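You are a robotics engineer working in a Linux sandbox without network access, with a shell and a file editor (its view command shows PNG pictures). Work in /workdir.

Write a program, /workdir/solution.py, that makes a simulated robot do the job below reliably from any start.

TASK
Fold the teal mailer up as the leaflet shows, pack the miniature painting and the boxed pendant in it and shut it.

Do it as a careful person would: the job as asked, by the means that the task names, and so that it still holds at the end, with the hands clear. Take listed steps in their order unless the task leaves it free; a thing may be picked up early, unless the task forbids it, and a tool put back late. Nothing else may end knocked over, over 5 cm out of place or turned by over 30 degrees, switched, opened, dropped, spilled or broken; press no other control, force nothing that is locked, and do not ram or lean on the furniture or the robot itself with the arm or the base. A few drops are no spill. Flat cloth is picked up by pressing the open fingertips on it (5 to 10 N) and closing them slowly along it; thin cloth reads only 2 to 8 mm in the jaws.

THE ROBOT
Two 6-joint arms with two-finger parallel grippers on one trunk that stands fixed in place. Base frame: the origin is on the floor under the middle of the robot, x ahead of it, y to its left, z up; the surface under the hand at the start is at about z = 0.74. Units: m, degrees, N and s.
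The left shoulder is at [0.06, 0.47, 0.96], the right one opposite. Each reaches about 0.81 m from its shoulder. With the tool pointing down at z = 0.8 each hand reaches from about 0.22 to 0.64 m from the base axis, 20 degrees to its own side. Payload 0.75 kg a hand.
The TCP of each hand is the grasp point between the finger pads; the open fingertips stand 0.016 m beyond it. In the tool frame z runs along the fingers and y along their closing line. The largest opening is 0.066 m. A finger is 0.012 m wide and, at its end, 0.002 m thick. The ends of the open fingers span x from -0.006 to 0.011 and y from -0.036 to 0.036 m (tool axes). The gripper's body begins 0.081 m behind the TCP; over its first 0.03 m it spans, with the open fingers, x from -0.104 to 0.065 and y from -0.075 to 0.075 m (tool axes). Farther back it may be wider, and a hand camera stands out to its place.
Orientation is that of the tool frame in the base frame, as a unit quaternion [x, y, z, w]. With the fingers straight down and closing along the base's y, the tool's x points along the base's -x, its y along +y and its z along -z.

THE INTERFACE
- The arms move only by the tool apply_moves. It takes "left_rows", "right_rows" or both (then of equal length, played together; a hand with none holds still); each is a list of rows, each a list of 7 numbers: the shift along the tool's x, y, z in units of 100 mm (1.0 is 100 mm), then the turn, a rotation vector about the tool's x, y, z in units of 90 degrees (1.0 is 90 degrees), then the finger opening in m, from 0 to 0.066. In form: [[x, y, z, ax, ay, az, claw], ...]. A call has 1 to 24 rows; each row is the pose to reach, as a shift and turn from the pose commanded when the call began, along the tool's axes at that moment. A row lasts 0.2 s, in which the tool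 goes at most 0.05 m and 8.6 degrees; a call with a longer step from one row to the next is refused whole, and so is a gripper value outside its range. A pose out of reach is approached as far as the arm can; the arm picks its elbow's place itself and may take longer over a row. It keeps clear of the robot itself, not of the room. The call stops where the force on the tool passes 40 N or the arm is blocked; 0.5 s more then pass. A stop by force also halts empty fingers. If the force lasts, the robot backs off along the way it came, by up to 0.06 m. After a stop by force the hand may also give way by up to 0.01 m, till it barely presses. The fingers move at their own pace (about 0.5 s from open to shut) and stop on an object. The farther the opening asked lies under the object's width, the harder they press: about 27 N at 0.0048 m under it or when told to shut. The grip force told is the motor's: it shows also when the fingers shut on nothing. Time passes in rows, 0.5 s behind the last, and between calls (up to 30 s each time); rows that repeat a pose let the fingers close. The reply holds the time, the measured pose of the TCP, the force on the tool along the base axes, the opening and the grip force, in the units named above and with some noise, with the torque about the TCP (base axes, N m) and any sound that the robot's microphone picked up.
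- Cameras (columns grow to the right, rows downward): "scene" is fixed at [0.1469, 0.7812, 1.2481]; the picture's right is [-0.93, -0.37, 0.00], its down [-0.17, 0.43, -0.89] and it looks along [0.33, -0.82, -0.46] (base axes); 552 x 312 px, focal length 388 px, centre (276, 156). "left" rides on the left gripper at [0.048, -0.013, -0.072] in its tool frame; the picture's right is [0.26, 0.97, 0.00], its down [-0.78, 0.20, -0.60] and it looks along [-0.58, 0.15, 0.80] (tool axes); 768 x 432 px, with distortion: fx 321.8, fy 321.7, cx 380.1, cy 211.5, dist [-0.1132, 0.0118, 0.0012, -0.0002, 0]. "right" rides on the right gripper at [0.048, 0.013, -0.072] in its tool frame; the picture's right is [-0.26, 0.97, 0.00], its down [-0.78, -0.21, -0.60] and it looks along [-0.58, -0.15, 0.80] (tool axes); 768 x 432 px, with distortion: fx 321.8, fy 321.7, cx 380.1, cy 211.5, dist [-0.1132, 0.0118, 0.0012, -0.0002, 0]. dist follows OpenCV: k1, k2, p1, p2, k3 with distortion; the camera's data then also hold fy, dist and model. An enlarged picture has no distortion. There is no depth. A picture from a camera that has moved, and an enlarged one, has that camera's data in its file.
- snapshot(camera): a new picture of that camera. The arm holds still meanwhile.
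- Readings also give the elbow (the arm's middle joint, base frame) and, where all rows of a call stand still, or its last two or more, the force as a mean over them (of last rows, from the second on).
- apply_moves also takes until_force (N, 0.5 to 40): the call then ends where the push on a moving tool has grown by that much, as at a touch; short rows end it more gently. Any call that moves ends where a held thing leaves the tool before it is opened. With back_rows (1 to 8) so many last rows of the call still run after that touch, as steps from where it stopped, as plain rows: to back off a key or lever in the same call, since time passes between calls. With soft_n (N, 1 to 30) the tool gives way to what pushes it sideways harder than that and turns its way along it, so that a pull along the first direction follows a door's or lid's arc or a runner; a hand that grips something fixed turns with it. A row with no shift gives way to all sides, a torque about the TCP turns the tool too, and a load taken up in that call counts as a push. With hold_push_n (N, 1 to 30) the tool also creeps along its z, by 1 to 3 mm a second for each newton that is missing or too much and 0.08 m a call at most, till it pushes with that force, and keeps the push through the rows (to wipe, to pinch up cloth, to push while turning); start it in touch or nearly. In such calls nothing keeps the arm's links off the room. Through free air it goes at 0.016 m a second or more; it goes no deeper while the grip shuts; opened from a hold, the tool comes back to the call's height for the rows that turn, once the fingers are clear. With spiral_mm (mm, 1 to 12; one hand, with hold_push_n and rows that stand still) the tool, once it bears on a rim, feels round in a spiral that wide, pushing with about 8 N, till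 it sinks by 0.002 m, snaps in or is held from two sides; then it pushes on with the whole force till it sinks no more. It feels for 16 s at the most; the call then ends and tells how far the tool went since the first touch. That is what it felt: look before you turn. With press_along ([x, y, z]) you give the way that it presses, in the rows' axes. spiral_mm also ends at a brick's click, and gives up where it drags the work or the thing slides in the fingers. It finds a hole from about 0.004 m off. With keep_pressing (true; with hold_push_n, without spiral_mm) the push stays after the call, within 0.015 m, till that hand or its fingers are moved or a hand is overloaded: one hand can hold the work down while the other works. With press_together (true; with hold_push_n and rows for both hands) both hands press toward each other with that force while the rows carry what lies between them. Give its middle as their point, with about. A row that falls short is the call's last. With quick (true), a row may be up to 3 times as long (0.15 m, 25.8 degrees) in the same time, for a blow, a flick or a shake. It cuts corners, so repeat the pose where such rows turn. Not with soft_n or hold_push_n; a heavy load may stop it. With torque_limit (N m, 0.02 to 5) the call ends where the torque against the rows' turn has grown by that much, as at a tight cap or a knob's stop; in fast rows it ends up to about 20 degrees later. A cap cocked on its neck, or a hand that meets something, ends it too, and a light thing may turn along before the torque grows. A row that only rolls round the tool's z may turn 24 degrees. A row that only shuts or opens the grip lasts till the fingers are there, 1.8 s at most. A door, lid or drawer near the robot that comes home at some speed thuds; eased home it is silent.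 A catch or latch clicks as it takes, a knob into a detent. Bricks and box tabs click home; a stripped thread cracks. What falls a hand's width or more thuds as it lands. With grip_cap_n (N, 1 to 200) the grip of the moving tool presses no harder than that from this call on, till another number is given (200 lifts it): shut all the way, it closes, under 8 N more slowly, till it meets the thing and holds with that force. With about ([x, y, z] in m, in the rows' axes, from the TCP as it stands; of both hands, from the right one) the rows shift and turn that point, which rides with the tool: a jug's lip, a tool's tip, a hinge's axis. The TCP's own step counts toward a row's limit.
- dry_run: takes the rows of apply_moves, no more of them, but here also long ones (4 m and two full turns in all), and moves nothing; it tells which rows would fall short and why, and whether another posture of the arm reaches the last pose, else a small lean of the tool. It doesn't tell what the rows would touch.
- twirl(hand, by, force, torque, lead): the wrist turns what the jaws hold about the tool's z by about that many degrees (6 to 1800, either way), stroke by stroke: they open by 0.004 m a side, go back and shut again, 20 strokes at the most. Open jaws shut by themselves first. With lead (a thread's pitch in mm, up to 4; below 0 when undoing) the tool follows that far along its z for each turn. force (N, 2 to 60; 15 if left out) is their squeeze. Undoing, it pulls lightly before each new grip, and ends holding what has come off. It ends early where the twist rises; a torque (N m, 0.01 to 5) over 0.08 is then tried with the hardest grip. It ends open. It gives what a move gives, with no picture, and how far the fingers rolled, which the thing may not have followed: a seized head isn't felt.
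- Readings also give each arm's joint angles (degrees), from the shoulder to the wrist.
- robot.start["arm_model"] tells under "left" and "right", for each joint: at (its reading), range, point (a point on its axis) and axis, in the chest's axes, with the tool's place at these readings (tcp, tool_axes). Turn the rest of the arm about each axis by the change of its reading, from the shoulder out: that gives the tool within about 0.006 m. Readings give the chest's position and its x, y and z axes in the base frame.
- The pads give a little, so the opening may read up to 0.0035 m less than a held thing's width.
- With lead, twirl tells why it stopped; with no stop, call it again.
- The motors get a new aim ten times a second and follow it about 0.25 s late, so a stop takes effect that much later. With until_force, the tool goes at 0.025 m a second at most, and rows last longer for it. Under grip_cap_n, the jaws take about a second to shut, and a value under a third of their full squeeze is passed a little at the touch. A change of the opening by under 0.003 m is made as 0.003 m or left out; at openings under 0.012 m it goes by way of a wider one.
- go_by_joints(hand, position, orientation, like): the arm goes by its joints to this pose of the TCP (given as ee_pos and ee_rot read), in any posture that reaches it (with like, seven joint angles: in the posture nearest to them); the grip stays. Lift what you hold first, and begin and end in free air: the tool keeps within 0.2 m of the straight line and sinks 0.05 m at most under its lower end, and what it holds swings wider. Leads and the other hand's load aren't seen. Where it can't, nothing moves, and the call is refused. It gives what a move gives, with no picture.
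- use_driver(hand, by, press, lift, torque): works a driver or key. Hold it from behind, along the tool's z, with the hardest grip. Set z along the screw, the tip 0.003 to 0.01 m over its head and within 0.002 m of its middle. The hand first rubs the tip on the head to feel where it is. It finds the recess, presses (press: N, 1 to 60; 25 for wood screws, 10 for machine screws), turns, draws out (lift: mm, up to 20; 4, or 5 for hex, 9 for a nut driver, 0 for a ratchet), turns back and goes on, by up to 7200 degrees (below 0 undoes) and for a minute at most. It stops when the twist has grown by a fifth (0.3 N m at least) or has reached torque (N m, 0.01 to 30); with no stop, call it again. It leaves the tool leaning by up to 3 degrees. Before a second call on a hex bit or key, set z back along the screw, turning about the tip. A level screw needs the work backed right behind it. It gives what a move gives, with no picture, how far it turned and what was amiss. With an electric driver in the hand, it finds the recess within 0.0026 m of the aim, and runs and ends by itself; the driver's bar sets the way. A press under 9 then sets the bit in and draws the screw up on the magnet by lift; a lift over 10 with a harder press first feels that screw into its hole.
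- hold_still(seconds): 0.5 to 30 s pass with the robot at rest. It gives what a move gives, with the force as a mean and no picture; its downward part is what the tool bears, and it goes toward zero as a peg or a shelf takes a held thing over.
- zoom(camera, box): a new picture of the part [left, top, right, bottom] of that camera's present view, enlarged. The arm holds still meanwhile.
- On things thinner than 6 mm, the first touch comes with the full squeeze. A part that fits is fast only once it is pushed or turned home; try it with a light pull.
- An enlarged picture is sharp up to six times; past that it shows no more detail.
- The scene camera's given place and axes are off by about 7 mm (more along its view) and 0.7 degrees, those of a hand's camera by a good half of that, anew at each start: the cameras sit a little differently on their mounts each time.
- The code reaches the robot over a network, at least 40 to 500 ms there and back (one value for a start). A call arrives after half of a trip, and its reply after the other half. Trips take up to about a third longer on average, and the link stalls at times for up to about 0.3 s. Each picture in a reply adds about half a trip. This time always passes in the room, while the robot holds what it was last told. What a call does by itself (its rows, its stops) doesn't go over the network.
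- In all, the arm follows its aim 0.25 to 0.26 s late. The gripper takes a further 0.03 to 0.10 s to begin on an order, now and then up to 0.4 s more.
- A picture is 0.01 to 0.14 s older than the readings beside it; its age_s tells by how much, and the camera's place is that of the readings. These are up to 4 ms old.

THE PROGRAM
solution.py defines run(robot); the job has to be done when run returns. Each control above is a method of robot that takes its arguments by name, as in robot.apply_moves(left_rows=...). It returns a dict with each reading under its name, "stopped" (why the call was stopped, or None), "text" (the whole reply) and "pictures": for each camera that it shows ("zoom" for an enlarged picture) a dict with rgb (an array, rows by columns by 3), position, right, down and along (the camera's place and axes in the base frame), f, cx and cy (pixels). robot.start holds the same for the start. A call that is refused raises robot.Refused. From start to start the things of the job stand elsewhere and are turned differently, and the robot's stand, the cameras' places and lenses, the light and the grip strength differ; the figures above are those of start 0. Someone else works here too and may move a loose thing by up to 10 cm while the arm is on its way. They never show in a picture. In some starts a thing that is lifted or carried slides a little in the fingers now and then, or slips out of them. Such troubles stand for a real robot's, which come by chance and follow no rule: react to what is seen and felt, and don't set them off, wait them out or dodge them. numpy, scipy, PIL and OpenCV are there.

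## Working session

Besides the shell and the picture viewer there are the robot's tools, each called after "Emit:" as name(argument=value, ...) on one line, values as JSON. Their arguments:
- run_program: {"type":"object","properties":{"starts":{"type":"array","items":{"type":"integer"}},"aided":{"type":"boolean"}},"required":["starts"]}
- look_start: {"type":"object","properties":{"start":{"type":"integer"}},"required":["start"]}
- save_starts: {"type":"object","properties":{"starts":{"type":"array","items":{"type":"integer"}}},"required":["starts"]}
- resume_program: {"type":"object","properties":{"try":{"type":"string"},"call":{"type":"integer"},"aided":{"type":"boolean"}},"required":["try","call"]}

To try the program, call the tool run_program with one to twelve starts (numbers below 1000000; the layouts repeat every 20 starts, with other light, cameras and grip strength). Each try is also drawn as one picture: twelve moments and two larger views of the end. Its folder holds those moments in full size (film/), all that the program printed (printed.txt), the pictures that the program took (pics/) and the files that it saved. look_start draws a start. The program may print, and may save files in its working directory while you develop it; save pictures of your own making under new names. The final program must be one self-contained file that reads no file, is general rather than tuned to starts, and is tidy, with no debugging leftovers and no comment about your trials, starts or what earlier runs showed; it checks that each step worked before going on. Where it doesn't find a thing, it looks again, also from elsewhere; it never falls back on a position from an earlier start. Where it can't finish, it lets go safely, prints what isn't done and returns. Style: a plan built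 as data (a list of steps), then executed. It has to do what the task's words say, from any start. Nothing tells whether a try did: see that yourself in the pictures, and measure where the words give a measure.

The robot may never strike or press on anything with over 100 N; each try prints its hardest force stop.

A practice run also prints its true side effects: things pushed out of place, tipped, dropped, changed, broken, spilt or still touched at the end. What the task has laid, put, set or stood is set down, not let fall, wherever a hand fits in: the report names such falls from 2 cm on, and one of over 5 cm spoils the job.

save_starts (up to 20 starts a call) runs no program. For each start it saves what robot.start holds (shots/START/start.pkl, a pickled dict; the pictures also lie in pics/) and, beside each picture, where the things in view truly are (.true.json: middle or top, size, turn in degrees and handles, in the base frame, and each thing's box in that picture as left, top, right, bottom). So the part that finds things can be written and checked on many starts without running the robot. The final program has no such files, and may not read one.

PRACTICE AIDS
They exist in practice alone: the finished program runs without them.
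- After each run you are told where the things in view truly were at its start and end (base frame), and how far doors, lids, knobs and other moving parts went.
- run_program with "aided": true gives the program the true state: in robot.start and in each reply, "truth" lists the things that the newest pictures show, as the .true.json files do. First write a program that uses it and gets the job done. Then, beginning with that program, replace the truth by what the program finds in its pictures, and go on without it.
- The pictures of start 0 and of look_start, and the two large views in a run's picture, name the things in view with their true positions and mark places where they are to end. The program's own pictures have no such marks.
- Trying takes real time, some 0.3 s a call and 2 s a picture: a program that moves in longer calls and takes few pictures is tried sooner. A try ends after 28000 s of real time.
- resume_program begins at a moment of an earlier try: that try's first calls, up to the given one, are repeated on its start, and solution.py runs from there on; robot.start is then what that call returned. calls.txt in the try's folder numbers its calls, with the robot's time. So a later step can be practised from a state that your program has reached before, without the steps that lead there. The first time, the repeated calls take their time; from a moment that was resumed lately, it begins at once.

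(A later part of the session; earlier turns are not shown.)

```bash
cd /workdir; sed -n 380,720p dev/job.py
```

```text
    def straighten_back_wall(self, side):
        hand = self.worker(side, 'inside')
        box = hand.box
        self.reach_behind_lid(hand, 62)
        self.doubt(['back wall'], 82, 60, 96)
        self.go(hand, self.behind_lid(box, 78, 0.3), self.behind_lid(box, 92, 0.5), speed=0.012, rest=1)
        self.go(hand, self.behind_lid(box, 75), (self.behind_lid(box, 75)[0] + box.along(0.06, 0, 0.03),), speed=0.02)
        self.withdraw(hand)

    # The ears and the sides

    def fold_ear(self, side, end):
        hand = self.worker(side, 'inside')
        box, name, wall, front = hand.box, f'{hand.name} {end} ear', f'{end} wall', end == 'front'
        sign, slope, start = -1 if front else 1, self.mailer[wall], np.clip(self.mailer[name] - 10, -10, 60)
        first, last = np.array([(-20, 44, -79), (3, 43, -160)] if front else [(25, 47, -11), (-25, 49, -117)], float)
        upward, inward = np.array([0, sign * cos(slope), sin(slope)]), np.array([0, -sign * sin(slope), cos(slope)])

        def stop(angle, off=0, force=0):
            out = sin(angle) * X - cos(angle) * inward
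            off += np.interp(angle, [0, 40, 80, 152], [8, 5, 4, 6] if front else [6, 4, 4, 6])
            point = [85, 51.5 * sign, 1.5] + 15 * upward + 37 * (cos(angle) * X + sin(angle) * inward) + off * out
            return box.at(point), box.lean(*(first + (last - first) * np.clip(angle / 152, 0, 1))), 0.0, -box.along(out) * force

        p, R, *_ = stop(start, 3)
        self.fly((hand, box.at(200, 0, 110), R, 0.0))
        self.fly((hand, p + box.along(0.045, 0.002 * sign, 0.035)))
        self.fly((hand, p))
        self.doubt([wall], slope - 8, slope - 21, slope + 6)
        self.doubt([name], 92, -15, 120)
        self.go(hand, stop(start + 10, 0, 1), *[stop(angle, 0, 2) for angle in np.arange(start + 25, 80, 15)], speed=0.008)
        self.go(hand, *[stop(angle, 0, 1.8) for angle in (90, 105, 120, 135, 150, 154)], speed=0.008)
        self.dwell(6)
        self.go(hand, *[stop(angle, 2) for angle in (130, 110, 90)], stop(80, 5), (box.at(150, 10 * sign, 70),), speed=0.015)
        self.withdraw(hand)

    def crease_side(self, side):
        hand = self.worker(side, 'inside')
        box, edge, way = hand.box, (211, -26, -1), heading(182)
        self.fly((hand, box.at(215, -20, 100), box.tool(0, 7, -6, -1), OPEN))
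        self.doubt(side_hinges(hand)[1:], 8, 0, 24)
        self.catch(hand, edge[:2], 0, box.tool(0, 7, -6, -1), 9 * way)
        for angle in (10, 20, 30, 40, 50):
            push = box.along(way) * np.interp(angle, [25, 50], [9, 5])
            self.braced(hand, (box.at(swung(INNER_HINGE, edge, angle)), None, None, push), speed=0.005)
        self.braced(hand, (box.at(swung(INNER_HINGE, edge, 30)), None, None, box.along(way)), (box.at(222, -26, 25),),
                    (box.at(235, -26, 60),), speed=0.01)
        self.withdraw(hand)

    def roll_side(self, side):
        """Raise the outer wall, roll the inner wall over the ears and pinch it home."""
        hand = self.hands[side]
        box, (outer, top, inner) = hand.box, side_hinges(hand)
        raised, rolled = self.mailer[outer], self.mailer[top] + self.mailer[inner]
        self.clicked.discard(side)

        def tool(lean):
            return box.tool(0, lean, np.interp(lean, [5, 30], [-23, -3]), -1)

        def stop(angle, radius, lean, force, gap=None):
            out, over = np.array([cos(angle), 0, sin(angle)]), np.clip(angle - 30, angle / 3, 90)
            point = swung(((88.3, -4, 60.4), -Y), (88.3, -4, 67.4), over) + radius * np.cross(out, Y) + 2.5 * out
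            return box.at(point), tool(lean), gap or min(OPEN, (90.5 - point[0]) / cos(lean) / 1000), -box.along(out) * force

        if raised < 80 or rolled < 160:
            self.worker(side, 'inside')
        self.doubt([outer], 90, 0, 99)
        self.doubt([top, inner], 89, 0, 93)
        if raised >= 80 and rolled >= 160:
            self.release()
            self.fly((hand, box.at(85, -25, 90), tool(0), 0.04))
            self.go(hand, (box.at(85, -8, 45),), (box.at(85, -4, 14),), speed=0.015)
        else:
            if rolled < 70:
                self.scoop_side(hand)
                first = [(35, 12, 36, 5, 0.012), (50, 10, 33, 8, 0.018), (70, 10, 28, 9, 0.024), (90, 11, 24, 9), (105, 13, 21, 8)]
            else:
                hand.lead_with(tool(35), box.along(X))
                self.fly((hand, box.at(190, -4, 70), tool(35), OPEN))
                self.go(hand, (box.at(150, -4, 30),), (box.at(120, -4, 34),), (box.at(91, -4, 36), None, None, box.along(-2 * X)), speed=0.008)
                hand.finger, first = -hand.finger, []
            for row in (*first, (118, 17, 18, 6), (133, 30, 12, 3.5)):
                self.braced(hand, stop(*row), speed=0.006)
            self.release()
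            for row in ((145, 42, 6, 2), (152, 50, 1, 1)):
                self.go(hand, stop(*row), speed=0.006)
        self.seat_side(hand, tool(0))

    def scoop_side(self, hand):
        box = hand.box
        hand.lead_with(box.tool(0, 0, -5, -1), box.along(-X))
        self.fly((hand, box.at(240, -4, 60), box.tool(0, 36, -5, -1), 0.0))
        self.fly((hand, box.at(230, -4, 16)))
        self.fly((hand, box.at(224, -4, 6)))
        self.braced(hand, (box.at(207, -4, 6), None, None, box.along(-X)), speed=0.005)
        for angle, radius, lean in ((10, 116, 38), (20, 113, 42), (40, 110, 45), (60, 104, 45), (75, 92, 42), (88, 80, 38)):
            self.braced(hand, (box.at(swung(SIDE_HINGE, (88.3 + radius, -4, -1), angle)), box.tool(0, lean, -5, -1), 0.0,
                               box.along(-2, 0, 0.6)), speed=0.01)

    def seat_side(self, hand, R):
        """Pinch the double wall shut and slide the grip down, which draws the tab into its slot."""
        box, clicks = hand.box, self.clicks
        hand.lead_with(R, box.along(X))
        for height in (11, 10, 9, 9, 9, 9):
            self.go(hand, (box.at(90, -4, height), R, 0.0), rest=3)
            if hand.opening < 0.012:
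                break
            self.go(hand, (None, None, hand.opening + 0.004), rest=1)
        else:
            raise Trouble(f'the {hand.name} inner wall is jammed')
        lower = np.maximum(hand.tip() - 0.006 * Z, [-1, -1, TABLE + 0.008])
        self.go(hand, (lower, None, None, -10 * Z), speed=0.002, rest=3, grip_cap_n=9)
        hand.finger, hand.gap, hand.goal = 0, 0.009, (hand.pose()[0], R)
        self.go(hand, (None, None, 0.02), (None, None, 0.04), rest=1, grip_cap_n=200)
        self.go(hand, (box.at(86, -8, 45),), (box.at(88, -25, 85),), speed=0.015)
        if self.clicks > clicks:
            self.clicked.add(hand.side)
        self.withdraw(hand)

    def is_locked(self, side):
        self.look()
        outer, top, inner = side_hinges(self.hands[side])
        if side not in self.clicked or self.mailer[outer] < 80 or self.mailer[top] + self.mailer[inner] < 160:
            return False
        fixed = [outer, top, inner, *(f'{HAND_OF[side]} {end} ear' for end in ('front', 'back'))]
        self.mailer.bend(fixed, [90, 92, 87, 89, 89])
        self.loose -= set(fixed)
        return True

    # The contents and the lid

    def fold_wing(self, side):
        """Sweep the wing round with one finger, then pinch it against the lid, so that it stays square."""
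        hand = self.worker(side, 'box')
        box, name = hand.box, f'{hand.name} lid wing'
        lid, R = box.local(self.mailer.point('lid', 0, 162))[1] - 1.5, box.tool(90, 0, -72, 1)

        def stop(angle):
            out = np.array([sin(angle), cos(angle), 0])
            give = np.interp(angle, [0, 15, 20, 60, 90, 120], [4, -4.5, -4.5, -0.8, 0, 2])
            point = np.array([77.2 + 44 * cos(angle), lid + give - 44 * sin(angle), 112]) + 1.5 * out
            gap = min(OPEN, (lid + np.interp(angle, [90, 120], [25, 4]) - point[1]) / 1000)
            return box.at(point), R, gap, -3 * box.along(out * [1, angle < 90, 1])

        angles = [angle for angle in (0, 15, 35, 55, 75, 95, 115, 135) if angle > min(self.mailer[name], 80) - 25]
        first = box.at(119, lid + 14, 112) if angles[0] == 0 else stop(angles[0])[0]
        hand.lead_with(R, box.along(-Y))
        self.fly((hand, first + box.along(0.05, 0, 0.013), R, OPEN))
        self.fly((hand, first))
        self.doubt([name], 94, 0, 120)
        for angle in angles:
            self.braced(hand, stop(angle), speed=0.008)
        self.go(hand, (box.at(24, lid - 21.3, 112), None, 0.0233), speed=0.008)
        self.go(hand, (box.at(26, lid - 6, 112), None, 0.007), speed=0.005, rest=6)
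        self.go(hand, (box.at(26, lid - 26, 112), None, 0.04), (box.at(28, lid - 40, 112), None, OPEN), speed=0.006)
        self.go(hand, (box.at(58, lid - 57, 112),), speed=0.006)
        self.go(hand, (box.at(140, lid - 57, 125),))
        self.withdraw(hand)

    def is_packed(self, name):
        item = self.items[name]
        self.release()
        self.look()
        self.find(item)
        return item.floor > TABLE and abs(self.hands[1].box.local(item.centre)[0] - self.slots[item]) < 14

    def pack(self, name):
        item, box = self.items[name], self.hands[1].box
        hand, x = self.hands[1 if box.local(item.centre)[0] > 0 else -1], self.slots[item]
        R = box.lean(270, 19, 90)
        self.pick(hand, item, R)
        self.go(hand, (hand.aim() + 0.085 * Z,), speed=0.015)
        self.fly((hand, box.at(125 * hand.side, -60, 95), R))
        self.look()
        self.fly((hand, box.at(x, -30, 90), box.lean(270, 19, 90)))
        self.fly((hand, box.at(x, -6, 76)))
        self.go(hand, (box.at(x, -5, 50),), (box.at(x, -1, 20),), speed=0.012)
        self.set_down(hand, box.at(x, -1, 3))
        self.go(hand, (box.at(x, -3, 35),), (box.at(x, -25, 95),), (box.at(100 * hand.side, -50, 140),), speed=0.02)
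        self.withdraw(hand)

    def lid_hand(self):
        """The hand nearer the lid, and where the lid's hinge and the lid are."""
        hand = self.hands[-1 if self.mailer.point('lid', 0, 110)[1] > 0.01 else 1]
        wall = self.mailer['back wall']
        return hand, np.array([0, 51.6 + 58.8 * cos(wall), 1.5 + 58.8 * sin(wall)]), wall + self.mailer['lid'] - 90

    def bend_tuck_flap(self):
        hand, hinge, lid = self.lid_hand()
        box, start = hand.box, max(0, self.mailer['tuck flap'])

        def stop(angle, radius=22, gap=0.003, down=0):
            tilt = lid + min(5, angle / 3)
            R = box.axes @ turn(X, angle + tilt) @ box.axes.T @ box.tool(90, 0, -22, -1)
            return box.at(hinge + 99.5 * up(tilt) + radius * up(angle + tilt) + (0.4 * radius - 3.8) * X), R, gap, -down * Z

        self.fly((hand, box.at(150, 20, 240), stop(start)[1], 0.03))
        self.fly((hand, *stop(start, 70, 0.03)[:3]))
        self.fly((hand, *stop(start, 22, 0.03)[:3]))
        self.doubt(['lid'], self.mailer['lid'], -9, 15)
        self.doubt(['tuck flap'], 47, 0, 90)
        hand.squeeze = 0.004
        self.go(hand, stop(start), rest=3)
        for last in (30, 60, 87):
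            if last > start:
                self.go(hand, *[stop(angle, down=4) for angle in (last - 20, last - 10, last) if angle > start])
        self.dwell(3)
        self.go(hand, *[stop(angle, down=2) for angle in (77, 67, 57)], stop(47))
        hand.squeeze = 0.0
        self.go(hand, stop(47, 22, 0.02), rest=1)
        self.go(hand, stop(47, 75, 0.02))
        self.go(hand, (hand.aim() + box.along(0.1, 0, 0.02),))
        self.withdraw(hand)

    def shut_lid(self):
        """Wedge lid and tuck flap between the open fingers, lower the flap in behind the front wall, press the lid home."""
        hand, hinge, start = self.lid_hand()
        box, hinge, tuck = hand.box, hinge + 2 * X, self.mailer['tuck flap']

        def wedge(lid, flap, lean, slack=0, force=5, radius=44):
            arm = radius * up(lid + flap) + 1.5 * up(lid + flap - 90)
            gap = (1.5 - arm @ up(lid - 90)) / cos(lid - lean) + slack
            return (box.at(hinge + 99.5 * up(lid) + arm), box.tool(90, -lean, -15, -1), min(OPEN, gap / 1000),
                    box.along(0, np.interp(lid, [5, 19], [0.15, -0.05]), -1) * force)

        def on_top(lid, lean, force):
            return (box.at(hinge + reach * up(lid) + 1.5 * up(lid - 90)), box.tool(90, -lean, -15, -1), OPEN,
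                    -box.along(up(lid - 90)) * force)

        def lean_for(lid):
            return np.interp(lid, [5, 16, 54, 60], [0, 6, 25, 27])

        p, R, *_ = wedge(start, tuck, lean_for(start))
        hand.lead_with(R, box.along(-Y))
        self.fly((hand, p + box.along(0.13, 0, 0.05), R, OPEN))
        self.fly((hand, p + box.along(0.01, 0, 0.05)))
        self.fly((hand, p + 0.008 * Z))
        self.doubt(['lid'], 91, -6, 96)
        self.doubt(['tuck flap'], 88, 20, 116)
        bending = [(start + more, flap, lean_for(start + more), slack, force) for more, flap, slack, force in
                   ((2, 60, 30, 1.5), (3, 80, 15, 4), (5, 98, 4, 5), (8, 108, 0, 5)) if flap > tuck]
        self.track(hand, [wedge(*row) for row in bending], 0.008, 4)
        lowering = [(lid, flap, lean_for(lid), 0, 5, radius) for lid, flap, radius in
                    ((16, 107, 44), (25, 106, 44), (35, 106, 44), (45, 107, 44), (54, 108, 43), (60, 108, 42), (68, 108, 39))
                    if lid > min(start + 8, 60)]
        self.track(hand, [wedge(*row) for row in lowering], 0.008, 4)
        hand.finger *= -1
        reach = (box.local(hand.aim()) - hinge) @ up(68)
        self.track(hand, [on_top(70, 20, 3)], 0.005, 4)
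        self.track(hand, [on_top(77, 8, 4), on_top(85, 4, 5), on_top(90, 2, 6)], 0.005, 4)
        self.go(hand, on_top(91, 2, 10))
        self.dwell(5)
        self.go(hand, (None,), (hand.aim() + 0.08 * Z,), speed=0.01)
        self.withdraw(hand)

    def is_shut(self):
        self.look()
        return self.mailer['back wall'] + self.mailer['lid'] > 174 and self.mailer['tuck flap'] > 70

    # Running the plan

    def recover(self):
        """Let go of everything, setting down what is carried, and take the hands to their lookouts."""
        for hand in sorted(set(self.hands.values()) - self.watching, key=lambda hand: hand is self.holder):
            item, hand.finger = hand.load, 0
            hand.gap = item.width if item else max(hand.opening, 0)
            hand.restart(hand.command)
            if item:
                place = self.parking_place(item)
                self.go(hand, (None,), (np.r_[hand.aim()[:2], TABLE + 0.09],), speed=0.015)
                self.fly((hand, place + 0.09 * Z))
                self.go(hand, (place + 0.02 * Z,), speed=0.015)
                self.set_down(hand, place)
            elif hand is not self.holder and hand.gap > 0.0015:
                hand.squeeze = 0.0
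                self.go(hand, (None,), (None, None, min(OPEN, hand.gap + 0.03)), rest=2, grip_cap_n=200)
            back = hand.aim() - 0.07 * hand.goal[1][:, 2]
            self.go(hand, (None,), (back,), (np.r_[back[:2], max(back[2], TABLE + 0.1)],), speed=0.012)
            self.withdraw(hand)
        self.holder = None

    def carry_out(self, step):
        """Work at a step till its test is met; tell whether it is."""
        for attempt in range(step.tries + 1):
            try:
                if set(self.hands.values()) - self.watching - {self.holder} and self.surveyed:
                    self.recover()
                if step.test[0](self, *step.test[1:]):
                    return True
                if attempt < step.tries:
                    step.action[0](self, *step.action[1:])
            except (Trouble, self.robot.Refused) as trouble:
                print(f'{step.text}: {trouble}')
        return False


Step = namedtuple('Step', 'text action test tries needed', defaults=(4, True))
CONTENTS = ('miniature painting', 'boxed pendant')


def make_plan():
    clear_away = [Step(f'move the {name} out of the way', (Job.move_aside, name), (Job.is_clear, name)) for name in CONTENTS]
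    plan = [Step('find the things', (Job.survey,), (lambda job: job.surveyed,)),
            *clear_away,
            Step('lay the mailer straight', (Job.drag, 'flat'), (Job.lies_at, 'flat'), 6),
            Step('crease the front wall', (Job.crease_front_wall,), (Job.is_bent, 'front wall', 3.5)),
            Step('fold the front wall up', (Job.fold_front_wall,), (Job.is_bent, 'front wall', 74)),
            Step('crease the back wall', (Job.crease_back_wall,), (Job.is_lifted, 'lid', 0, 197, 3)),
            Step('lift the back wall', (Job.lift_back_wall,), (Job.is_bent, 'back wall', 18)),
            Step('fold the back wall up', (Job.fold_back_wall,), (Job.is_bent, 'back wall', 72)),
            Step('draw the mailer to the middle', (Job.drag, 'home'), (Job.lies_at, 'home'), 3, False)]
    plan += [Step(f'fold the {HAND_OF[side]} {end} ear in', (Job.fold_ear, side, end), (Job.is_bent, f'{HAND_OF[side]} {end} ear', 76))
             for side in (1, -1) for end in ('back', 'front')]
    for side in (-1, 1):
        word = HAND_OF[side]
        plan += [Step('set the front wall upright', (Job.straighten_front_wall, side), (Job.is_bent, 'front wall', 80), 2, False),
                 Step('set the back wall upright', (Job.straighten_back_wall, side), (Job.is_bent, 'back wall', 79), 2, False),
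                 Step(f'crease the {word} side', (Job.crease_side, side), (Job.is_lifted, f'{word} inner wall', side * 211, 0, 10)),
                 Step(f'roll the {word} side in', (Job.roll_side, side), (Job.is_locked, side), 5)]
    plan += [Step(f'fold the {HAND_OF[side]} lid wing', (Job.fold_wing, side), (Job.is_bent, f'{HAND_OF[side]} lid wing', 84))
             for side in (1, -1)]
    plan += [Step(f'pack the {name}', (Job.pack, name), (Job.is_packed, name), 5) for name in CONTENTS]
    return plan + [Step('bend the tuck flap', (Job.bend_tuck_flap,), (Job.is_bent, 'tuck flap', 35)),
                   Step('shut the lid', (Job.shut_lid,), (Job.is_shut,))]


def run(robot):
    job, plan = Job(robot), make_plan()
    for number, step in enumerate(plan):
        if not job.carry_out(step) and step.needed:
            try:
                job.recover()
            except (Trouble, robot.Refused) as trouble:
                print(f'The hands could not be drawn clear: {trouble}')
            print('Not done:', '; '.join(later.text for later in plan[number:] if later.needed))
            return
    print('The mailer is folded, packed and shut.')
```

```bash
cd /workdir; cat dev/dbg.py; cat dev/mk.sh; cat dev/loc.py
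```

```text
# ---------------- development only ----------------
import pickle, os, time
np.set_printoptions(suppress=True, precision=1, linewidth=200)
LOCAL = __name__ == 'sol'
DQ6 = None
def short(n): return ''.join(w[0] for w in n.split())
class Spy:
    def __init__(s, robot): s.r, s.start, s.Refused, s.n, s.job = robot, robot.start, robot.Refused, 0, None
    def __getattr__(s, name):
        def call(**kw):
            r = getattr(s.r, name)(**kw); s.n += 1; s.job.after(name, r); return r
        return call
class Dev(Job):
    def __init__(s, robot):
        s.f = open('log.txt', 'w'); s.truth = {}; s.stamp = {}; s.t = robot.start['clock']; s.vlog = []; s.last = {}
        spy = Spy(robot); spy.job = s; super().__init__(spy); s.after('start', robot.start)
    def log(s, *a): print(f'{s.robot.n:4d} {s.t:5.0f}', *a, file=s.f, flush=True)
    def after(s, name, r):
        s.t = r.get('clock', s.t)
        for t in r.get('truth', []):
            n = t['name'].replace('teal mailer ', ''); s.truth[n] = t; s.stamp[n] = s.robot.n
        extra = [x for x in r.get('text', '').split('\n') if x and not x.startswith(('left_', 'right_', 'chest', 'clock', 'stops so far', 'taken')) and 'joints allow' not in x and 'times; it has' not in x]
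        if extra and name != 'start': s.log('NOTE', extra)
    def true(s, only=None):
        T = s.truth
        if 'teal mailer' not in T: return ''
        m = T['teal mailer']
        return f"[{m['centre'][0]*1000:.0f} {m['centre'][1]*1000:.0f} {m['yaw']:.0f}{' TILT %s' % m['tilt'] if m.get('tilt') else ''}] " + ' '.join(f"{short(n)}={t['now']:.0f}" for n, t in sorted(T.items()) if 'now' in t and abs(t['now']) > 1.5 and (only is None or abs(t['now'] - only.get(n, 0)) > 1.5))
    def play(s, paths, **k):
        try: super().play(paths, **k)
        finally:
            o = ''
            for h in paths:
                if h is not s.holder: B = h.box; o += f" {h.name[0]} {B.local(h.aim()).round()} e{(B.local(h.tip()) - B.local(h.aim())).round(1)} g{h.opening*1000:.0f}" + (f" f{(B.axes.T @ h.push).round()}" if h.push.any() else '')
            s.log('  mv', o.replace('.', '', 0), s.true(s.last)); s.last = {n: t['now'] for n, t in s.truth.items() if 'now' in t}
    def keep(s, kind, thing, views, before, extra):
        s.vlog.append(dict(kind=kind, n=s.robot.n, thing=thing.name, before=before, after=thing.state.copy(), truth=dict(s.truth), views=[dict(n=v.n, side=v.side, q=v.q) for v in views if hasattr(v, 'n')], **extra))
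    def hand_view(s, hand):
        v = super().hand_view(hand); v.n = s.robot.n; return v
    def scene_view(s, thing, margin):
        v = super().scene_view(thing, margin); v.n = s.robot.n; return v
    def calibrate(s, views):
        ok = super().calibrate(views); s.log('CAL', ok, [f'{a}/{b}' for a, b in (s.mailer.evidence([v]) for v in views)], [np.degrees(h.trim[:6]) for h in s.hands.values()]); return ok
    def choose_places(s):
        super().choose_places(); s.log('PLACES', s.lead, s.edge, {k: v * [1000, 1000, 57.3] for k, v in s.places.items()})
        cv2.imwrite('room.png', np.uint8(np.clip(s.room * 2500, 0, 255))[::-1, ::-1])
    def read_mailer(s, views):
        M = s.mailer; before, doubts, loose = M.state.copy(), dict(s.doubts), set(s.loose); ok = super().read_mailer(views)
        s.keep('mailer', M, views, before, dict(doubts=doubts, loose=loose, ok=ok)); o = ''
        if 'teal mailer' in s.truth:
            m = s.truth['teal mailer']; o = f"off {(M.state[:3] - [*m['centre'][:2], np.radians(m['yaw'])]) * [1000, 1000, 57.3]}"
            for n in M.names[1:]:
                if n in s.truth and s.stamp[n] > s.robot.n - len(views) and abs(M[n] - s.truth[n]['now']) > 2.5:
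                    o += f" {short(n)} {M[n]:.0f}/{s.truth[n]['now']:.0f}"
                    if abs(M[n] - s.truth[n]['now']) > 9 and 'wall top' not in n and 'inner' not in n: o += '!!'; FIX and M.bend([n], s.truth[n]['now'])
        s.log('LOOK', ok, [f'{a}/{b}' for a, b in (M.evidence([v]) for v in views)], M.state[:3] * [1000, 1000, 57.3], ' '.join(f'{short(n)}={M[n]:.0f}' for h in doubts for n in h), o); return ok
    def read_item(s, item, views, reach):
        before = item.state.copy(); ok = super().read_item(item, views, reach); t = s.truth.get(item.name)
        s.keep('item', item, views, before, dict(reach=reach, ok=ok))
        s.log('ITEM', item.name, ok, [f'{a}/{b}' for a, b in (item.evidence([v], radius=4) for v in views)], item.state * [1000, 1000, 57.3], t and (np.array(t['centre']) * 1000, t['yaw'], t.get('tilt'))); return ok
    def save(s, k):
        name = lambda h: h and h.side
        S = dict(k=k, n=s.robot.n, hands={a: {x: y for x, y in h.__dict__.items() if x not in ('box', 'load')} for a, h in s.hands.items()}, holder=name(s.holder), watching=[h.side for h in s.watching],
                 state={t.name: (t.state, t.floor) for t in (s.mailer, *s.items.values())}, slots={i.name: v for i, v in s.slots.items()}, picture=s.overview.picture,
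                 plain={x: getattr(s, x) for x in ('scene_trim', 'loose', 'doubts', 'edge', 'room', 'surveyed', 'lead', 'holding', 'places', 'clicked', 'truth', 'stamp') if hasattr(s, x)})
        pickle.dump(S, open(f'state{k}.pkl', 'wb')); pickle.dump(s.vlog, open('views.pkl', 'wb'))
    def load(s, f):
        S = pickle.load(open(f, 'rb')); s.__dict__.update(S['plain']); s.robot.n = S['n']
        for a, h in s.hands.items(): h.__dict__.update(S['hands'][a])
        s.holder, s.watching = s.hands.get(S['holder']), {s.hands[a] for a in S['watching']}; s.slots = {s.items[n]: v for n, v in S['slots'].items()}
        for t in (s.mailer, *s.items.values()): t.state[:], t.floor = S['state'][t.name]
        s.overview = View(S['picture'], s.scene_trim); return S['k']
class Mock(Dev):
    def hand_view(s, hand): return None
    def scene_view(s, thing, margin): return None
    def read_mailer(s, views):
        m = s.truth['teal mailer']; s.mailer.state[:3] = *m['centre'][:2], np.radians(m['yaw']); s.doubts = {}
        for n in s.mailer.names[1:]: s.mailer.bend([n], s.truth[n]['now'])
        return True
    def read_item(s, item, views, reach):
        t = s.truth[item.name]; item.state[:] = *t['centre'][:2], np.radians(t['yaw']); item.floor = TABLE + .003 * (abs(s.hands[1].box.local(item.centre)[:2]) < [85, 52]).all(); return True
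    def survey(s):
        s.read_mailer(0); [s.read_item(i, 0, 0) for i in s.items.values()]; s.edge = .2; x, y = np.mgrid[:175, :310] * CELL + CORNER[:, None, None]
        s.room = np.float32(np.maximum(0, eval(os.environ.get('ROOM', '.68-x')))); s.withdraw(*s.hands.values()); s.choose_places(); s.surveyed = True
        print(s.lead, {k: v * [1000, 1000, 57.3] for k, v in s.places.items()})
    def seat_side(s, hand, R):
        super().seat_side(hand, R); s.clicked.add(hand.side)
    def save(s, k): pass
def run(robot):
    global FIX
    FIX = True
    if LOCAL: robot.start['pictures'] = {'scene': dict(rgb=np.zeros((312, 552, 3)), f=388, position=[0, 0, 1], right=X, down=Y, along=Z, cx=0, cy=0)}
    elif robot.start['clock'] > 1: robot.start.setdefault('pictures', {})['scene'] = pickle.load(open('/workdir/state.pkl', 'rb'))['picture']
    job, plan, first = (Mock if LOCAL else Dev)(robot), make_plan(), 0; t0 = time.time(); notes = []
    if robot.start['clock'] > 1 and not LOCAL: first = job.load('/workdir/state.pkl')
    def note(*a): job.log('TROUBLE', *a); notes.append(' '.join(map(str, a))[:110])
    globals()['print'], out = (lambda *a, **k: __builtins_print(*a, **k) if k or LOCAL and a[0] in (1, -1) else note(*a)), __builtins_print
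    try:
        for k, step in enumerate(plan[:int(os.environ.get('TO', UPTO))]):
            if k < first or 0 < k < int(os.environ.get('FROM', 0)): continue
            count = [0]
            def act(job, *a, step=step): count[0] += 1; job.log('ACT', step.text); getattr(job, step.action[0].__name__)(*a)
            ok = job.carry_out(step._replace(action=(act, *step.action[1:])))
            job.log('STEP', k + 1, step.text, ok, f'x{count[0]}', job.true()); job.save(k + 1)
            if count[0] > 1 + (k == 3) or not ok: notes.append(f'{step.text} x{count[0]} {ok}')
            if LOCAL: out(k + 1, step.text, ok, f'x{count[0]}', job.true()[:150]); robot.report(''); os.environ.get('DRAW') and robot.draw(k + 1)
            if not ok and step.needed: job.recover(); break
    except Exception:
        import traceback; notes.append(traceback.format_exc()[-500:]); job.save(99)
    out(f'step {k + 1}, {job.t:.0f} s, real {time.time() - t0:.0f} s;', ' | '.join(notes[:8]))
import builtins
__builtins_print = builtins.print
#!/bin/bash
# mk.sh [UPTO]  -> debug build ; mk.sh final -> final build
cd /workdir
if [ "$1" = final ]; then cat dev/core.py dev/see.py dev/bench.py dev/job.py > solution.py
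else (cat dev/core.py dev/see.py dev/bench.py dev/job.py dev/dbg.py; echo "UPTO = ${1:-99}") > solution.py; fi
python3 -c "compile(open('solution.py').read(),'s','exec')"
import sys,os,time; sys.path.insert(0,'/workdir/dev'); import sim, numpy as np
os.makedirs('/workdir/tmp/loc',exist_ok=True); os.chdir('/workdir/tmp/loc')
import types; mod=sys.modules['sol']=types.ModuleType('sol'); G=mod.__dict__; exec(open('/workdir/solution.py').read(),G)
kw=eval(f'dict({sys.argv[1]})') if len(sys.argv)>1 else dict(pose=(.35,-.008,-108))
r=sim.Robot(dq=G.get('DQ6'),**kw); t=time.time()
try: G['run'](r)
finally: r.save(); print('sim',round(r.d.time),'real',round(time.time()-t))
```

```bash
cd /workdir; grep -n "STEP\|ACT\|TROUBLE" tmp/loc/log.txt | head -30; awk '/STEP 8/{f=1} f{print; n++} n>26{exit}' tmp/loc/log.txt
```

```text
1:   0     0 ACT find the things
4:   2     6 STEP 1 find the things True x1 [350 -8 -108] 
5:   2     6 ACT move the miniature painting out of the way
16:  14    27 STEP 2 move the miniature painting out of the way True x1 [350 -8 -108] 
17:  14    27 ACT move the boxed pendant out of the way
28:  25    48 STEP 3 move the boxed pendant out of the way True x1 [350 -8 -108] 
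29:  25    48 ACT lay the mailer straight
37:  32    69 STEP 4 lay the mailer straight True x1 [356 -1 -92] 
38:  32    69 ACT crease the front wall
56:  52   114 STEP 5 crease the front wall True x1 [356 -0 -92] fw=11
57:  52   114 ACT fold the front wall up
80:  77   161 STEP 6 fold the front wall up True x1 [356 -1 -92] fw=77
81:  77   161 ACT crease the back wall
102: 101   215 STEP 7 crease the back wall True x1 [356 -1 -92] bw=2 fw=77
103: 101   215 ACT lift the back wall
119: 118   249 STEP 8 lift the back wall True x1 [356 -1 -92] bw=31 fw=77
120: 118   249 ACT fold the back wall up
144: 145   308 ACT fold the back wall up
158: 161   347 ACT fold the back wall up
172: 177   386 ACT fold the back wall up
186: 193   426 STEP 9 fold the back wall up False x4 [302 6 -118] bw=68 fw=77 l=6
 118   249 STEP 8 lift the back wall True x1 [356 -1 -92] bw=31 fw=77
 118   249 ACT fold the back wall up
 119   252   mv  l [120. -10. 120.] e[1.4 2.4 2.8] g-1 [356 -1 -92] 
 120   255   mv  l [200. -44. 170.] e[0.8 0.8 0.3] g66 [356 -1 -92] 
 122   264   mv  l [160. -15. 120.] e[-0.1  0.7  1.9] g-1 [356 -1 -92] 
 123   265   mv  l [122. -12.  50.] e[-0.3 -0.5 -0.2] g-1 [356 -1 -92] 
 124   266   mv  l [122. -12.  12.] e[-0.3 -0.5 -0.3] g-1 [356 -1 -92] 
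 125   267   mv  l [122. -12.   3.] e[-1.4  0.6  3. ] g-1 [357 -2 -92] 
 126   268   mv  l [122. -12.   3.] e[-1.2  0.7  2.8] g-1 f[  0.   0. -22.] [357 -2 -92] 
 128   277   mv  r [200.  60. 130.] e[-0.1  0.5  1.8] g66 [357 -2 -92] 
 129   279   mv  r [147. 184.  67.] e[ 1.   0.3 -2. ] g66 [357 -2 -92] 
 130   279   mv  r [ 97. 184.  47.] e[-2.9 -2.7 -0.3] g66 [357 -2 -92] 
 131   281   mv  r [ 97. 158.  85.] e[-0.5  0.7  4.9] g66 f[-0. -1.  0.] [357 -2 -92] bw=41 l=2
 132   282   mv  r [ 97. 132. 108.] e[2.3 3.2 5.1] g66 f[-0. -1.  0.] [357 -2 -92] bw=51 l=6
 133   283   mv  r [ 97. 100. 123.] e[3.8 4.8 4.1] g66 f[-0. -1.  0.] [355 -2 -93] bw=61 l=9
 134   284   mv  r [ 97.  65. 131.] e[3.5 5.1 3.2] g66 f[-0. -1.  0.] [352 -2 -95] bw=73
 135   285   mv  r [ 97.  32. 130.] e[2.3 4.6 2.9] g66 f[-0. -1.  0.] [348 -2 -96] bw=85
 136   286   mv  r [ 97.   2. 122.] e[1.2 4.2 3.2] g66 f[-0. -1.  0.] [345 -2 -98] bw=96
 137   287   mv  r [ 97. -26. 106.] e[0.9 4.4 3.4] g66 f[-0. -1.  0.] [342 -2 -99] bw=109 rlw=6
 138   288   mv  r [ 97. -44.  90.] e[0.3 5.2 4.6] g66 f[-0. -1.  0.] [338 -2 -101] bw=116
 139   288   mv  r [ 97. -53.  79.] e[0.3 6.6 5.3] g66 f[-0. -1.  0.] [334 -1 -103] bw=119 rlw=9
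 140   289   mv  r [ 97. -60.  68.] e[0.3 8.1 6.3] g66 f[-0. -0.  0.] [330 -0 -105] bw=122 l=11 rbe=-3
 142   298   mv  r [ 97.  83. 128.] e[1.6 2.  1. ] g66 [302 8 -119] bw=63
 143   299   mv  r [157.  83. 158.] e[2.3 2.3 1.8] g66 [302 8 -119] bw=68
 145   308   mv  r [199. -29. 170.] e[ 1.  1. -0.] g66 [302 7 -118] 
 145   308 ACT fold the back wall up
 147   318   mv  r [200.  60. 130.] e[-0.7  0.7  2.4] g66 [302 7 -118] 
```

```bash
cd /workdir; grep -n "def back3" -A32 dev/s4_ok046.py dev/s2.py dev/s3.py | cut -c1-220 | head -50; grep -n "def hold" -A14 dev/s2.py dev/s3.py dev/s1.py | cut -c1-220 | head -60
```

```text
dev/s4_ok046.py:94:    def back3(self):
dev/s4_ok046.py-95-        B = self.box; L, R = self.hands[-1], self.hands[1]
dev/s4_ok046.py-96-        self.unpress(0.09); self.see()
dev/s4_ok046.py-97-        self.fly((L, B.at(-122, -12, 100), B.lean(168, 39, 43)))
dev/s4_ok046.py-98-        self.press(L, -122, -12, B.lean(168, 39, 43), high=50); self.rep(L, 'hold'); self.chk('hold'); self.see()
dev/s4_ok046.py-99-        for a in list(range(45, 140, 14)) + [138, 144, 150]: self.braced(R, self.wing_stop(a, np.interp(a, [45, 60, 120, 145], [1, 1.3, 1, .5])), speed=0.012); self.rep(R, round(a))
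dev/s4_ok046.py-100-        self.dwell(6); self.chk('top', 1)
dev/s4_ok046.py-101-        self.braced(R, *[self.wing_stop(a, 0) for a in (130, 115, 100, 88, 78)], speed=0.015); self.go(R, (R.aim() + B.along(.05, 0, .04),)); self.chk('back')
dev/s4_ok046.py-102-    def ear(self, side, front):
dev/s4_ok046.py-103-        B = self.box; B.m = side; H = self.hands[side]; H.finger = 0; self.see(); sg = -1 if front else 1
dev/s4_ok046.py-104-        name = f"{HAND_OF[side]} {'front' if front else 'back'} ear"; phi = B.angle['front wall' if front else 'back wall']
dev/s4_ok046.py-105-        A, Z = np.array([[(25, 47, -11), (-25, 49, -117)], [(-20, 44, -79), (3, 43, -160)]][front], float)
dev/s4_ok046.py-106-        u = np.array([0, sg * cos(phi), sin(phi)]); n = np.array([0, -sg * sin(phi), cos(phi)]); X = np.array([1., 0, 0])
dev/s4_ok046.py-107-        def stop(a, off=0, force=0):
dev/s4_ok046.py-108-            out = sin(a) * X - cos(a) * n
dev/s4_ok046.py-109-            p = np.array([85, 51.5 * sg, 1.5]) + 15 * u + 37 * (cos(a) * X + sin(a) * n) + out * (off + np.interp(a, [0, 40, 80, 152], [[6, 4, 4, 6], [8, 5, 4, 6]][front]))
dev/s4_ok046.py-110-            return B.at(p), B.lean(*(A + (Z - A) * min(a, 152) / 152)), 0.0, -B.along(out) * force
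dev/s4_ok046.py-111-        p, R, *_ = stop(0, 9)
dev/s4_ok046.py-112-        self.fly((H, B.at(200, 0, 110), R, 0.0)); self.fly((H, p + B.along(.045, .002 * sg, .035))); self.fly((H, p)); self.rep(H, 'at', [name]); self.chk('at')
dev/s4_ok046.py-113-        self.go(H, stop(0, 0, 1), *[stop(a, 0, 2) for a in range(15, 76, 15)], speed=0.008); self.rep(H, 75, [name])
dev/s4_ok046.py-114-        self.go(H, *[stop(a, 0, 1.8) for a in range(90, 151, 15)], stop(154, 0, 1.8), speed=0.008); self.rep(H, 154, [name, 'wall']); self.chk('top', front)
dev/s4_ok046.py-115-        self.dwell(6); self.pic(HAND_OF[side]); self.rep(H, 'dwell', [name])
dev/s4_ok046.py-116-        self.go(H, *[stop(a, 2) for a in (130, 110, 90)], stop(80, 5), (B.at(150, 10 * sg, 70),), speed=0.015); self.chk('out'); self.pic(HAND_OF[side])
dev/s4_ok046.py-117-    def hold(self, side):
dev/s4_ok046.py-118-        """the hand other than `side` holds the base"""
dev/s4_ok046.py-119-        B = self.box; B.m = side; H = self.hands[-side]
dev/s4_ok046.py-120-        old = self.holder
dev/s4_ok046.py-121-        if old: self.unpress(0.09)
dev/s4_ok046.py-122-        self.fly((self.hands[side], B.at(230, -10, 130)))
dev/s4_ok046.py-123-        self.see(); R = B.lean(215, 10, 91)
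dev/s4_ok046.py-124-        self.fly((H, B.at(-190, -15, 130), R, 0.0)); self.fly((H, B.at(-56, -14, 90)))
dev/s4_ok046.py-125-        self.press(H, -46, -10, R, high=70); self.rep(H, 'hold'); self.chk('hold', 1)
dev/s4_ok046.py-126-    def side1(self, side):
--
dev/s2.py:94:    def back3(self):
dev/s2.py-95-        B = self.box; L, R = self.hands[-1], self.hands[1]
dev/s2.py-96-        self.unpress(0.09); self.see()
dev/s2.py-97-        self.fly((L, B.at(-122, -12, 100), B.lean(168, 39, 43)))
dev/s2.py-98-        self.press(L, -122, -12, B.lean(168, 39, 43), high=50); self.rep(L, 'hold'); self.chk('hold'); self.see()
dev/s2.py-99-        for a in list(range(45, 140, 14)) + [138, 144, 150]: self.braced(R, self.wing_stop(a, np.interp(a, [45, 60, 120, 145], [1, 1.3, 1, .5])), speed=0.012); self.rep(R, round(a))
dev/s2.py-100-        self.dwell(6); self.chk('top', 1)
dev/s2.py-101-        self.braced(R, *[self.wing_stop(a, 0) for a in (130, 115, 100, 88, 78)], speed=0.015); self.go(R, (R.aim() + B.along(.05, 0, .04),)); self.chk('back')
dev/s2.py-102-PLAN = [('drag', 0.355, 0.0, -90), ('front1',), ('front2',), ('back1',), ('back2',), ('back3',)]
dev/s2.py-103-def run(robot):
dev/s2.py-104-    w = Work(robot)
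dev/s2.py-105-    try:
dev/s2.py-106-        for i, (name, *args) in enumerate(PLAN):
dev/s2.py-107-            if i >= w.done: getattr(w, name)(*args); w.mark(i + 1)
dev/s2.py-108-    except Trouble as e: print('TROUBLE', e); w.mark(99)
--
dev/s3.py:117:    def hold(self, side):
dev/s3.py-118-        """the hand other than `side` holds the base"""
dev/s3.py-119-        B = self.box; B.m = side; H = self.hands[-side]
dev/s3.py-120-        old = self.holder
dev/s3.py-121-        if old: self.unpress(0.09); self.fly((old, B.at(230 * old.side * side, -10, 130)))
dev/s3.py-122-        self.see(); R = B.lean(215, 10, 91)
dev/s3.py-123-        self.fly((H, B.at(-190, -15, 130), R, 0.0)); self.fly((H, B.at(-56, -14, 90)))
dev/s3.py-124-        self.press(H, -46, -10, R, high=70); self.rep(H, 'hold'); self.chk('hold', 1)
dev/s3.py-125-    def side1(self, side):
dev/s3.py-126-        B = self.box; B.m = side; H = self.hands[side]; self.see(); hinge, axis = np.array([149, 0, 1.5]), [0, -1, 0]; N = [HAND_OF[side] + w for w in (' outer', ' wall top', ' inner')]
dev/s3.py-127-        R = B.tool(0, 7, -6, -1); way = heading(182)
dev/s3.py-128-        self.fly((H, B.at(215, -20, 100), R, OPEN))
dev/s3.py-129-        self.catch(H, (211, -26), 0, R, 9 * way); self.rep(H, 'caught', N); self.chk('catch')
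dev/s3.py-130-        for a in (10, 20, 30, 40, 50):
dev/s3.py-131-            self.braced(H, (B.at(rim(hinge, axis, [211, -26, -1], a)), None, None, B.along(way) * np.interp(a, [25, 50], [9, 5])), speed=0.005); self.rep(H, a, N)
```

```bash
cd /workdir; ls runs | tail -30; grep -n -A22 "== step 5" runs/033_start6/printed.txt | cut -c1-200
```

```text
023_start6
024_start6
025_start6
026_start6
027_start6
028_start6
029_start6
030_start6
031_start6
032_start6
033_start6
034_start6
035_start6
036_start6
037_start6
038_start6
039_start6
040_start6
041_start6
042_start6
043_start6
044_start6
045_start6
046_start6
047_start10
047_start13
047_start17
047_start2
047_start4
047_start9
27:== step 5 done, call 72, t 125 [ 0.359 -0.001  0.741] y-90 t0 bw=30 fw=83 rlw=2
28-   hold aim [-122.  -12.    3.] err [1.8 2.5 1.1] g 0 push [  0.   0. -22.] felt [-2. -5. 23.] [ 0.358 -0.001  0.742] y-90 t0 bw=28 fw=83
29-   45 aim [ 97. 155.  88.] err [ 2.4  1.7 -0.6] g 66 push [-0.3 -1.   0. ] felt [-6. 14. -2.] [ 0.358 -0.001  0.742] y-91 t0 bw=41 fw=83 l=2
30-   59 aim [ 97. 128. 110.] err [ 1.4 -1.3 -1.2] g 66 push [-0.2 -1.3  0. ] felt [-6. 13. -3.] [ 0.358 -0.001  0.742] y-91 t0 bw=55 fw=83 l=5 rlw=2
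31-   73 aim [ 97.  95. 125.] err [ 1.4 -0.7 -2.4] g 66 push [-0.2 -1.2  0. ] felt [-6. 11. -2.] [ 0.358 -0.001  0.741] y-91 t0 bw=68 fw=83 l=7 rlw=3
32-   87 aim [ 97.  61. 131.] err [ 1.2 -0.1 -2.3] g 66 push [-0.2 -1.2  0. ] felt [-6. 10. -2.] [ 0.358 -0.001  0.741] y-91 t0 bw=68 fw=83 l=7 rlw=3
33-   101 aim [ 97.  28. 130.] err [ 1.5 -0.8 -3.6] g 66 push [-0.2 -1.1  0. ] felt [-6.  9. -2.] [ 0.358 -0.001  0.742] y-91 t0 bw=68 fw=83 l=7 rlw=5
34-   115 aim [ 97.  -2. 120.] err [ 1.4  1.  -2.9] g 66 push [-0.1 -1.   0. ] felt [-5.  8. -2.] [ 0.358 -0.001  0.741] y-91 t0 bw=68 fw=83 l=7 rlw=5
35-   129 aim [ 97. -29. 104.] err [ 0.6  2.  -2.5] g 66 push [-0.1 -0.8  0. ] felt [-6.  7. -3.] [ 0.358 -0.001  0.741] y-91 t0 bw=68 fw=83 l=7 rlw=5
36-   138 aim [ 97. -44.  90.] err [-0.5  0.9 -2.9] g 66 push [-0.1 -0.6  0. ] felt [-0.  1.  5.] [ 0.358 -0.001  0.741] y-91 t0 bw=68 fw=83 l=7 rlw=5
37-   144 aim [ 97. -53.  79.] err [-0.6  3.1 -0.8] g 66 push [-0.1 -0.5  0. ] felt [0. 1. 4.] [ 0.358 -0.001  0.741] y-91 t0 bw=68 fw=83 lbe=-2 l=10 rlw=9
38-   150 aim [ 97. -60.  68.] err [-1.1  4.3 -0.7] g 66 push [-0.1 -0.5  0. ] felt [-1.  2.  5.] [ 0.358 -0.001  0.741] y-91 t0 bw=68 fw=83 lbe=-5 l=15 rlw=13
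39-== step 6 done, call 93, t 172 [ 0.358 -0.001  0.742] y-91 t0 bw=81 fw=83
```

```bash
cd /workdir; dev/mk.sh; (FROM=9 TO=22 python3 dev/loc.py "pose=(.345,.02,-100),items=((.38,.36,-90),(.38,-.36,-90)),angles={'front wall':83,'back wall':81}" 2>&1 | cut -c1-330)
```

```text
1 {'flat': array([355.,   0., -90.]), 'home': array([355.,   0., -90.])}
1 find the things True x1 [345 20 -100] bw=80 fw=83
     touch [] near [] 
10 draw the mailer to the middle True x1 [356 -0 -90] bw=80 fw=83
     touch ['r:right outer wall', 'l:left outer wall'] near ['right d405|right lid wing 14', 'left d405|left lid wing 15'] 
11 fold the right back ear in True x1 [356 -0 -90] bw=80 fw=83 rbe=92
     touch ['l:base', 'r:right back ear'] near ['right cam|right front ear 10', 'left cam|lid 11', 'left cam|left lid wing 11', 'right cam|front wall 13', 'right d405|right lid wing 15'] 
12 fold the right front ear in True x1 [356 -0 -90] bw=80 fw=83 rbe=91 rfe=89
     touch ['l:base', 'r:right front ear'] near ['right rail|right lid wing 6', 'right d405|right inner wall 17', 'left cam|left lid wing 19', 'left cam|lid 19', 'right d405|table 20'] 
13 fold the left back ear in True x1 [356 -0 -90] bw=80 fw=83 lbe=92 rbe=92 rfe=89
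     touch ['l:base', 'r:base', 'l:left back ear'] near ['left cam|left front ear 10', 'right cam|lid 11', 'right cam|right lid wing 11', 'left cam|front wall 13', 'left d405|left lid wing 15'] 
14 fold the left front ear in True x1 [356 0 -90] bw=80 fw=83 lbe=92 lfe=89 rbe=92 rfe=89
     touch ['r:base', 'l:left front ear'] near ['left rail|left lid wing 6', 'left d405|left inner wall 17', 'right cam|right lid wing 19', 'right cam|lid 19', 'left d405|table 20'] 
15 set the front wall upright True x0 [356 0 -90] bw=80 fw=83 lbe=92 lfe=89 rbe=92 rfe=89
     touch [] near [] 
16 set the back wall upright True x0 [356 0 -90] bw=80 fw=83 lbe=92 lfe=89 rbe=92 rfe=89
     touch [] near [] 
17 crease the left side True x1 [356 0 -90] bw=80 fw=83 lbe=92 lfe=89 liw=12 rbe=92 rfe=89
     touch ['r:base', 'l:table', 'l:left inner wall'] near ['right cam|right lid wing 19', 'right cam|lid 19'] 
18 roll the left side in True x1 [357 4 -90] bw=83 fw=84 lbe=89 lfe=89 liw=82 low=88 lwt=82 rbe=91 rfe=88
     touch ['r:base', 'l:left inner wall', 'l:left outer wall', 'l:base'] near ['left cam|front wall 5', 'left rail|right rail 6', 'left d405|tuck flap 7', 'left cam|left front ear 8', 'left cam|left outer wall 8'] 
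19 set the front wall upright True x0 [357 4 -90] bw=83 fw=84 lbe=89 lfe=89 liw=82 low=88 lwt=82 rbe=91 rfe=88
     touch [] near [] 
20 set the back wall upright True x0 [357 4 -90] bw=83 fw=84 lbe=89 lfe=89 liw=82 low=88 lwt=82 rbe=91 rfe=88
     touch [] near [] 
21 crease the right side True x1 [358 4 -90] bw=83 fw=84 lbe=89 lfe=89 liw=82 low=88 lwt=82 rbe=91 rfe=88 riw=13
     touch ['l:base', 'r:table', 'r:right inner wall'] near ['left cam|left lid wing 16', 'left cam|lid 16', 'left cam|left wall top 16', 'left cam|left inner wall 18', 'left cam|left outer wall 19'] 
22 roll the right side in True x1 [360 -0 -90] bw=84 fw=85 lbe=89 lfe=89 liw=82 low=88 lwt=82 rbe=89 rfe=89 riw=82 row=88 rwt=82
     touch ['l:base', 'r:right inner wall', 'r:right outer wall', 'r:right wall top', 'r:base'] near ['left rail|right rail 5', 'right cam|front wall 6', 'right d405|tuck flap 7', 'right cam|right front ear 9', 'right cam|right outer wall 9'] 
step 22, 296 s, real 32 s; 
sim 296 real 32
```

```bash
cd /workdir; (FROM=22 python3 dev/loc.py "pose=(.365,.005,-94),items=((.38,.36,-70),(.38,-.36,-100)),angles={'front wall':88,'back wall':88,'ear':89,'outer wall':90,'wall top':90,'inner wall':89}" 2>&1 | cut -c1-330)
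```

```text
1 {'flat': array([355.,   0., -90.]), 'home': array([355.,   0., -90.])}
1 find the things True x1 [365 5 -94] bw=88 fw=88 lbe=90 lfe=90 liw=89 low=90 lwt=90 rbe=90 rfe=90 riw=89 row=90 rwt=90
     touch [] near [] 
23 fold the right lid wing True x2 [359 1 -99] bw=91 fw=88 lbe=90 lfe=90 liw=89 low=89 lwt=87 rbe=90 rfe=90 riw=89 rlw=104 row=89 rwt=88
     touch ['l:base', 'r:right lid wing', 'r:lid', 'l:front wall', 'r:left rail'] near ['left cam|lid -0', 'left rail|right finger-1 -0', 'right rail|right lid wing 0', 'left rail|right lid wing 2', 'left finger1|right finger-1 4'] 
24 fold the left lid wing True x1 [359 1 -99] bw=88 fw=88 lbe=90 lfe=90 liw=89 llw=104 low=90 lwt=90 rbe=90 rfe=90 riw=89 rlw=104 row=90 rwt=90
     touch ['l:base', 'l:front wall', 'r:base', 'l:left lid wing', 'l:lid'] near ['right rail|right lid wing -0', 'left finger1|right rail 0', 'left rail|right lid wing 2', 'right cam|lid 5', 'right rail|left lid wing 5'] 
25 pack the miniature painting True x1 [359 1 -99] bw=88 fw=88 lbe=90 lfe=90 liw=89 llw=104 low=90 lwt=90 rbe=90 rfe=90 riw=89 rlw=104 row=90 rwt=90
     touch ['r:base', 'l:miniature painting'] near ['left cam|left lid wing 1', 'right rail|right lid wing 14', 'right rail|left lid wing 14', 'right cam|lid 17', 'left rail|left lid wing 18'] 
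26 pack the boxed pendant True x1 [360 1 -99] bw=88 fw=88 lbe=90 lfe=90 liw=89 llw=104 low=90 lwt=90 rbe=90 rfe=90 riw=89 rlw=104 row=90 rwt=90
     touch ['r:boxed pendant', 'r:front wall'] near ['right cam|right lid wing 1', 'right rail|right lid wing 19', 'right motor|right lid wing 20'] {'r -q4': -13.59}
27 bend the tuck flap False x4 [628 -35 -96] bw=92 fw=88 lbe=90 lfe=90 liw=89 llw=104 low=90 lwt=87 l=5 rbe=90 rfe=90 riw=89 rlw=105 row=90 rwt=87
     touch ['r:tuck flap', 'r:lid'] near ['right cam|tuck flap 11'] {'r reach': 0.6, 'r q5': 170.91}
step 27, 237 s, real 28 s; fold the right lid wing x2 True | bend the tuck flap: the right hand cannot reach [ 0.6 -0.2  1. ] | bend the tuck flap: the right hand cannot reach [ 0.6 -0.2  1. ] | bend the tuck flap x4 False
sim 237 real 28
```

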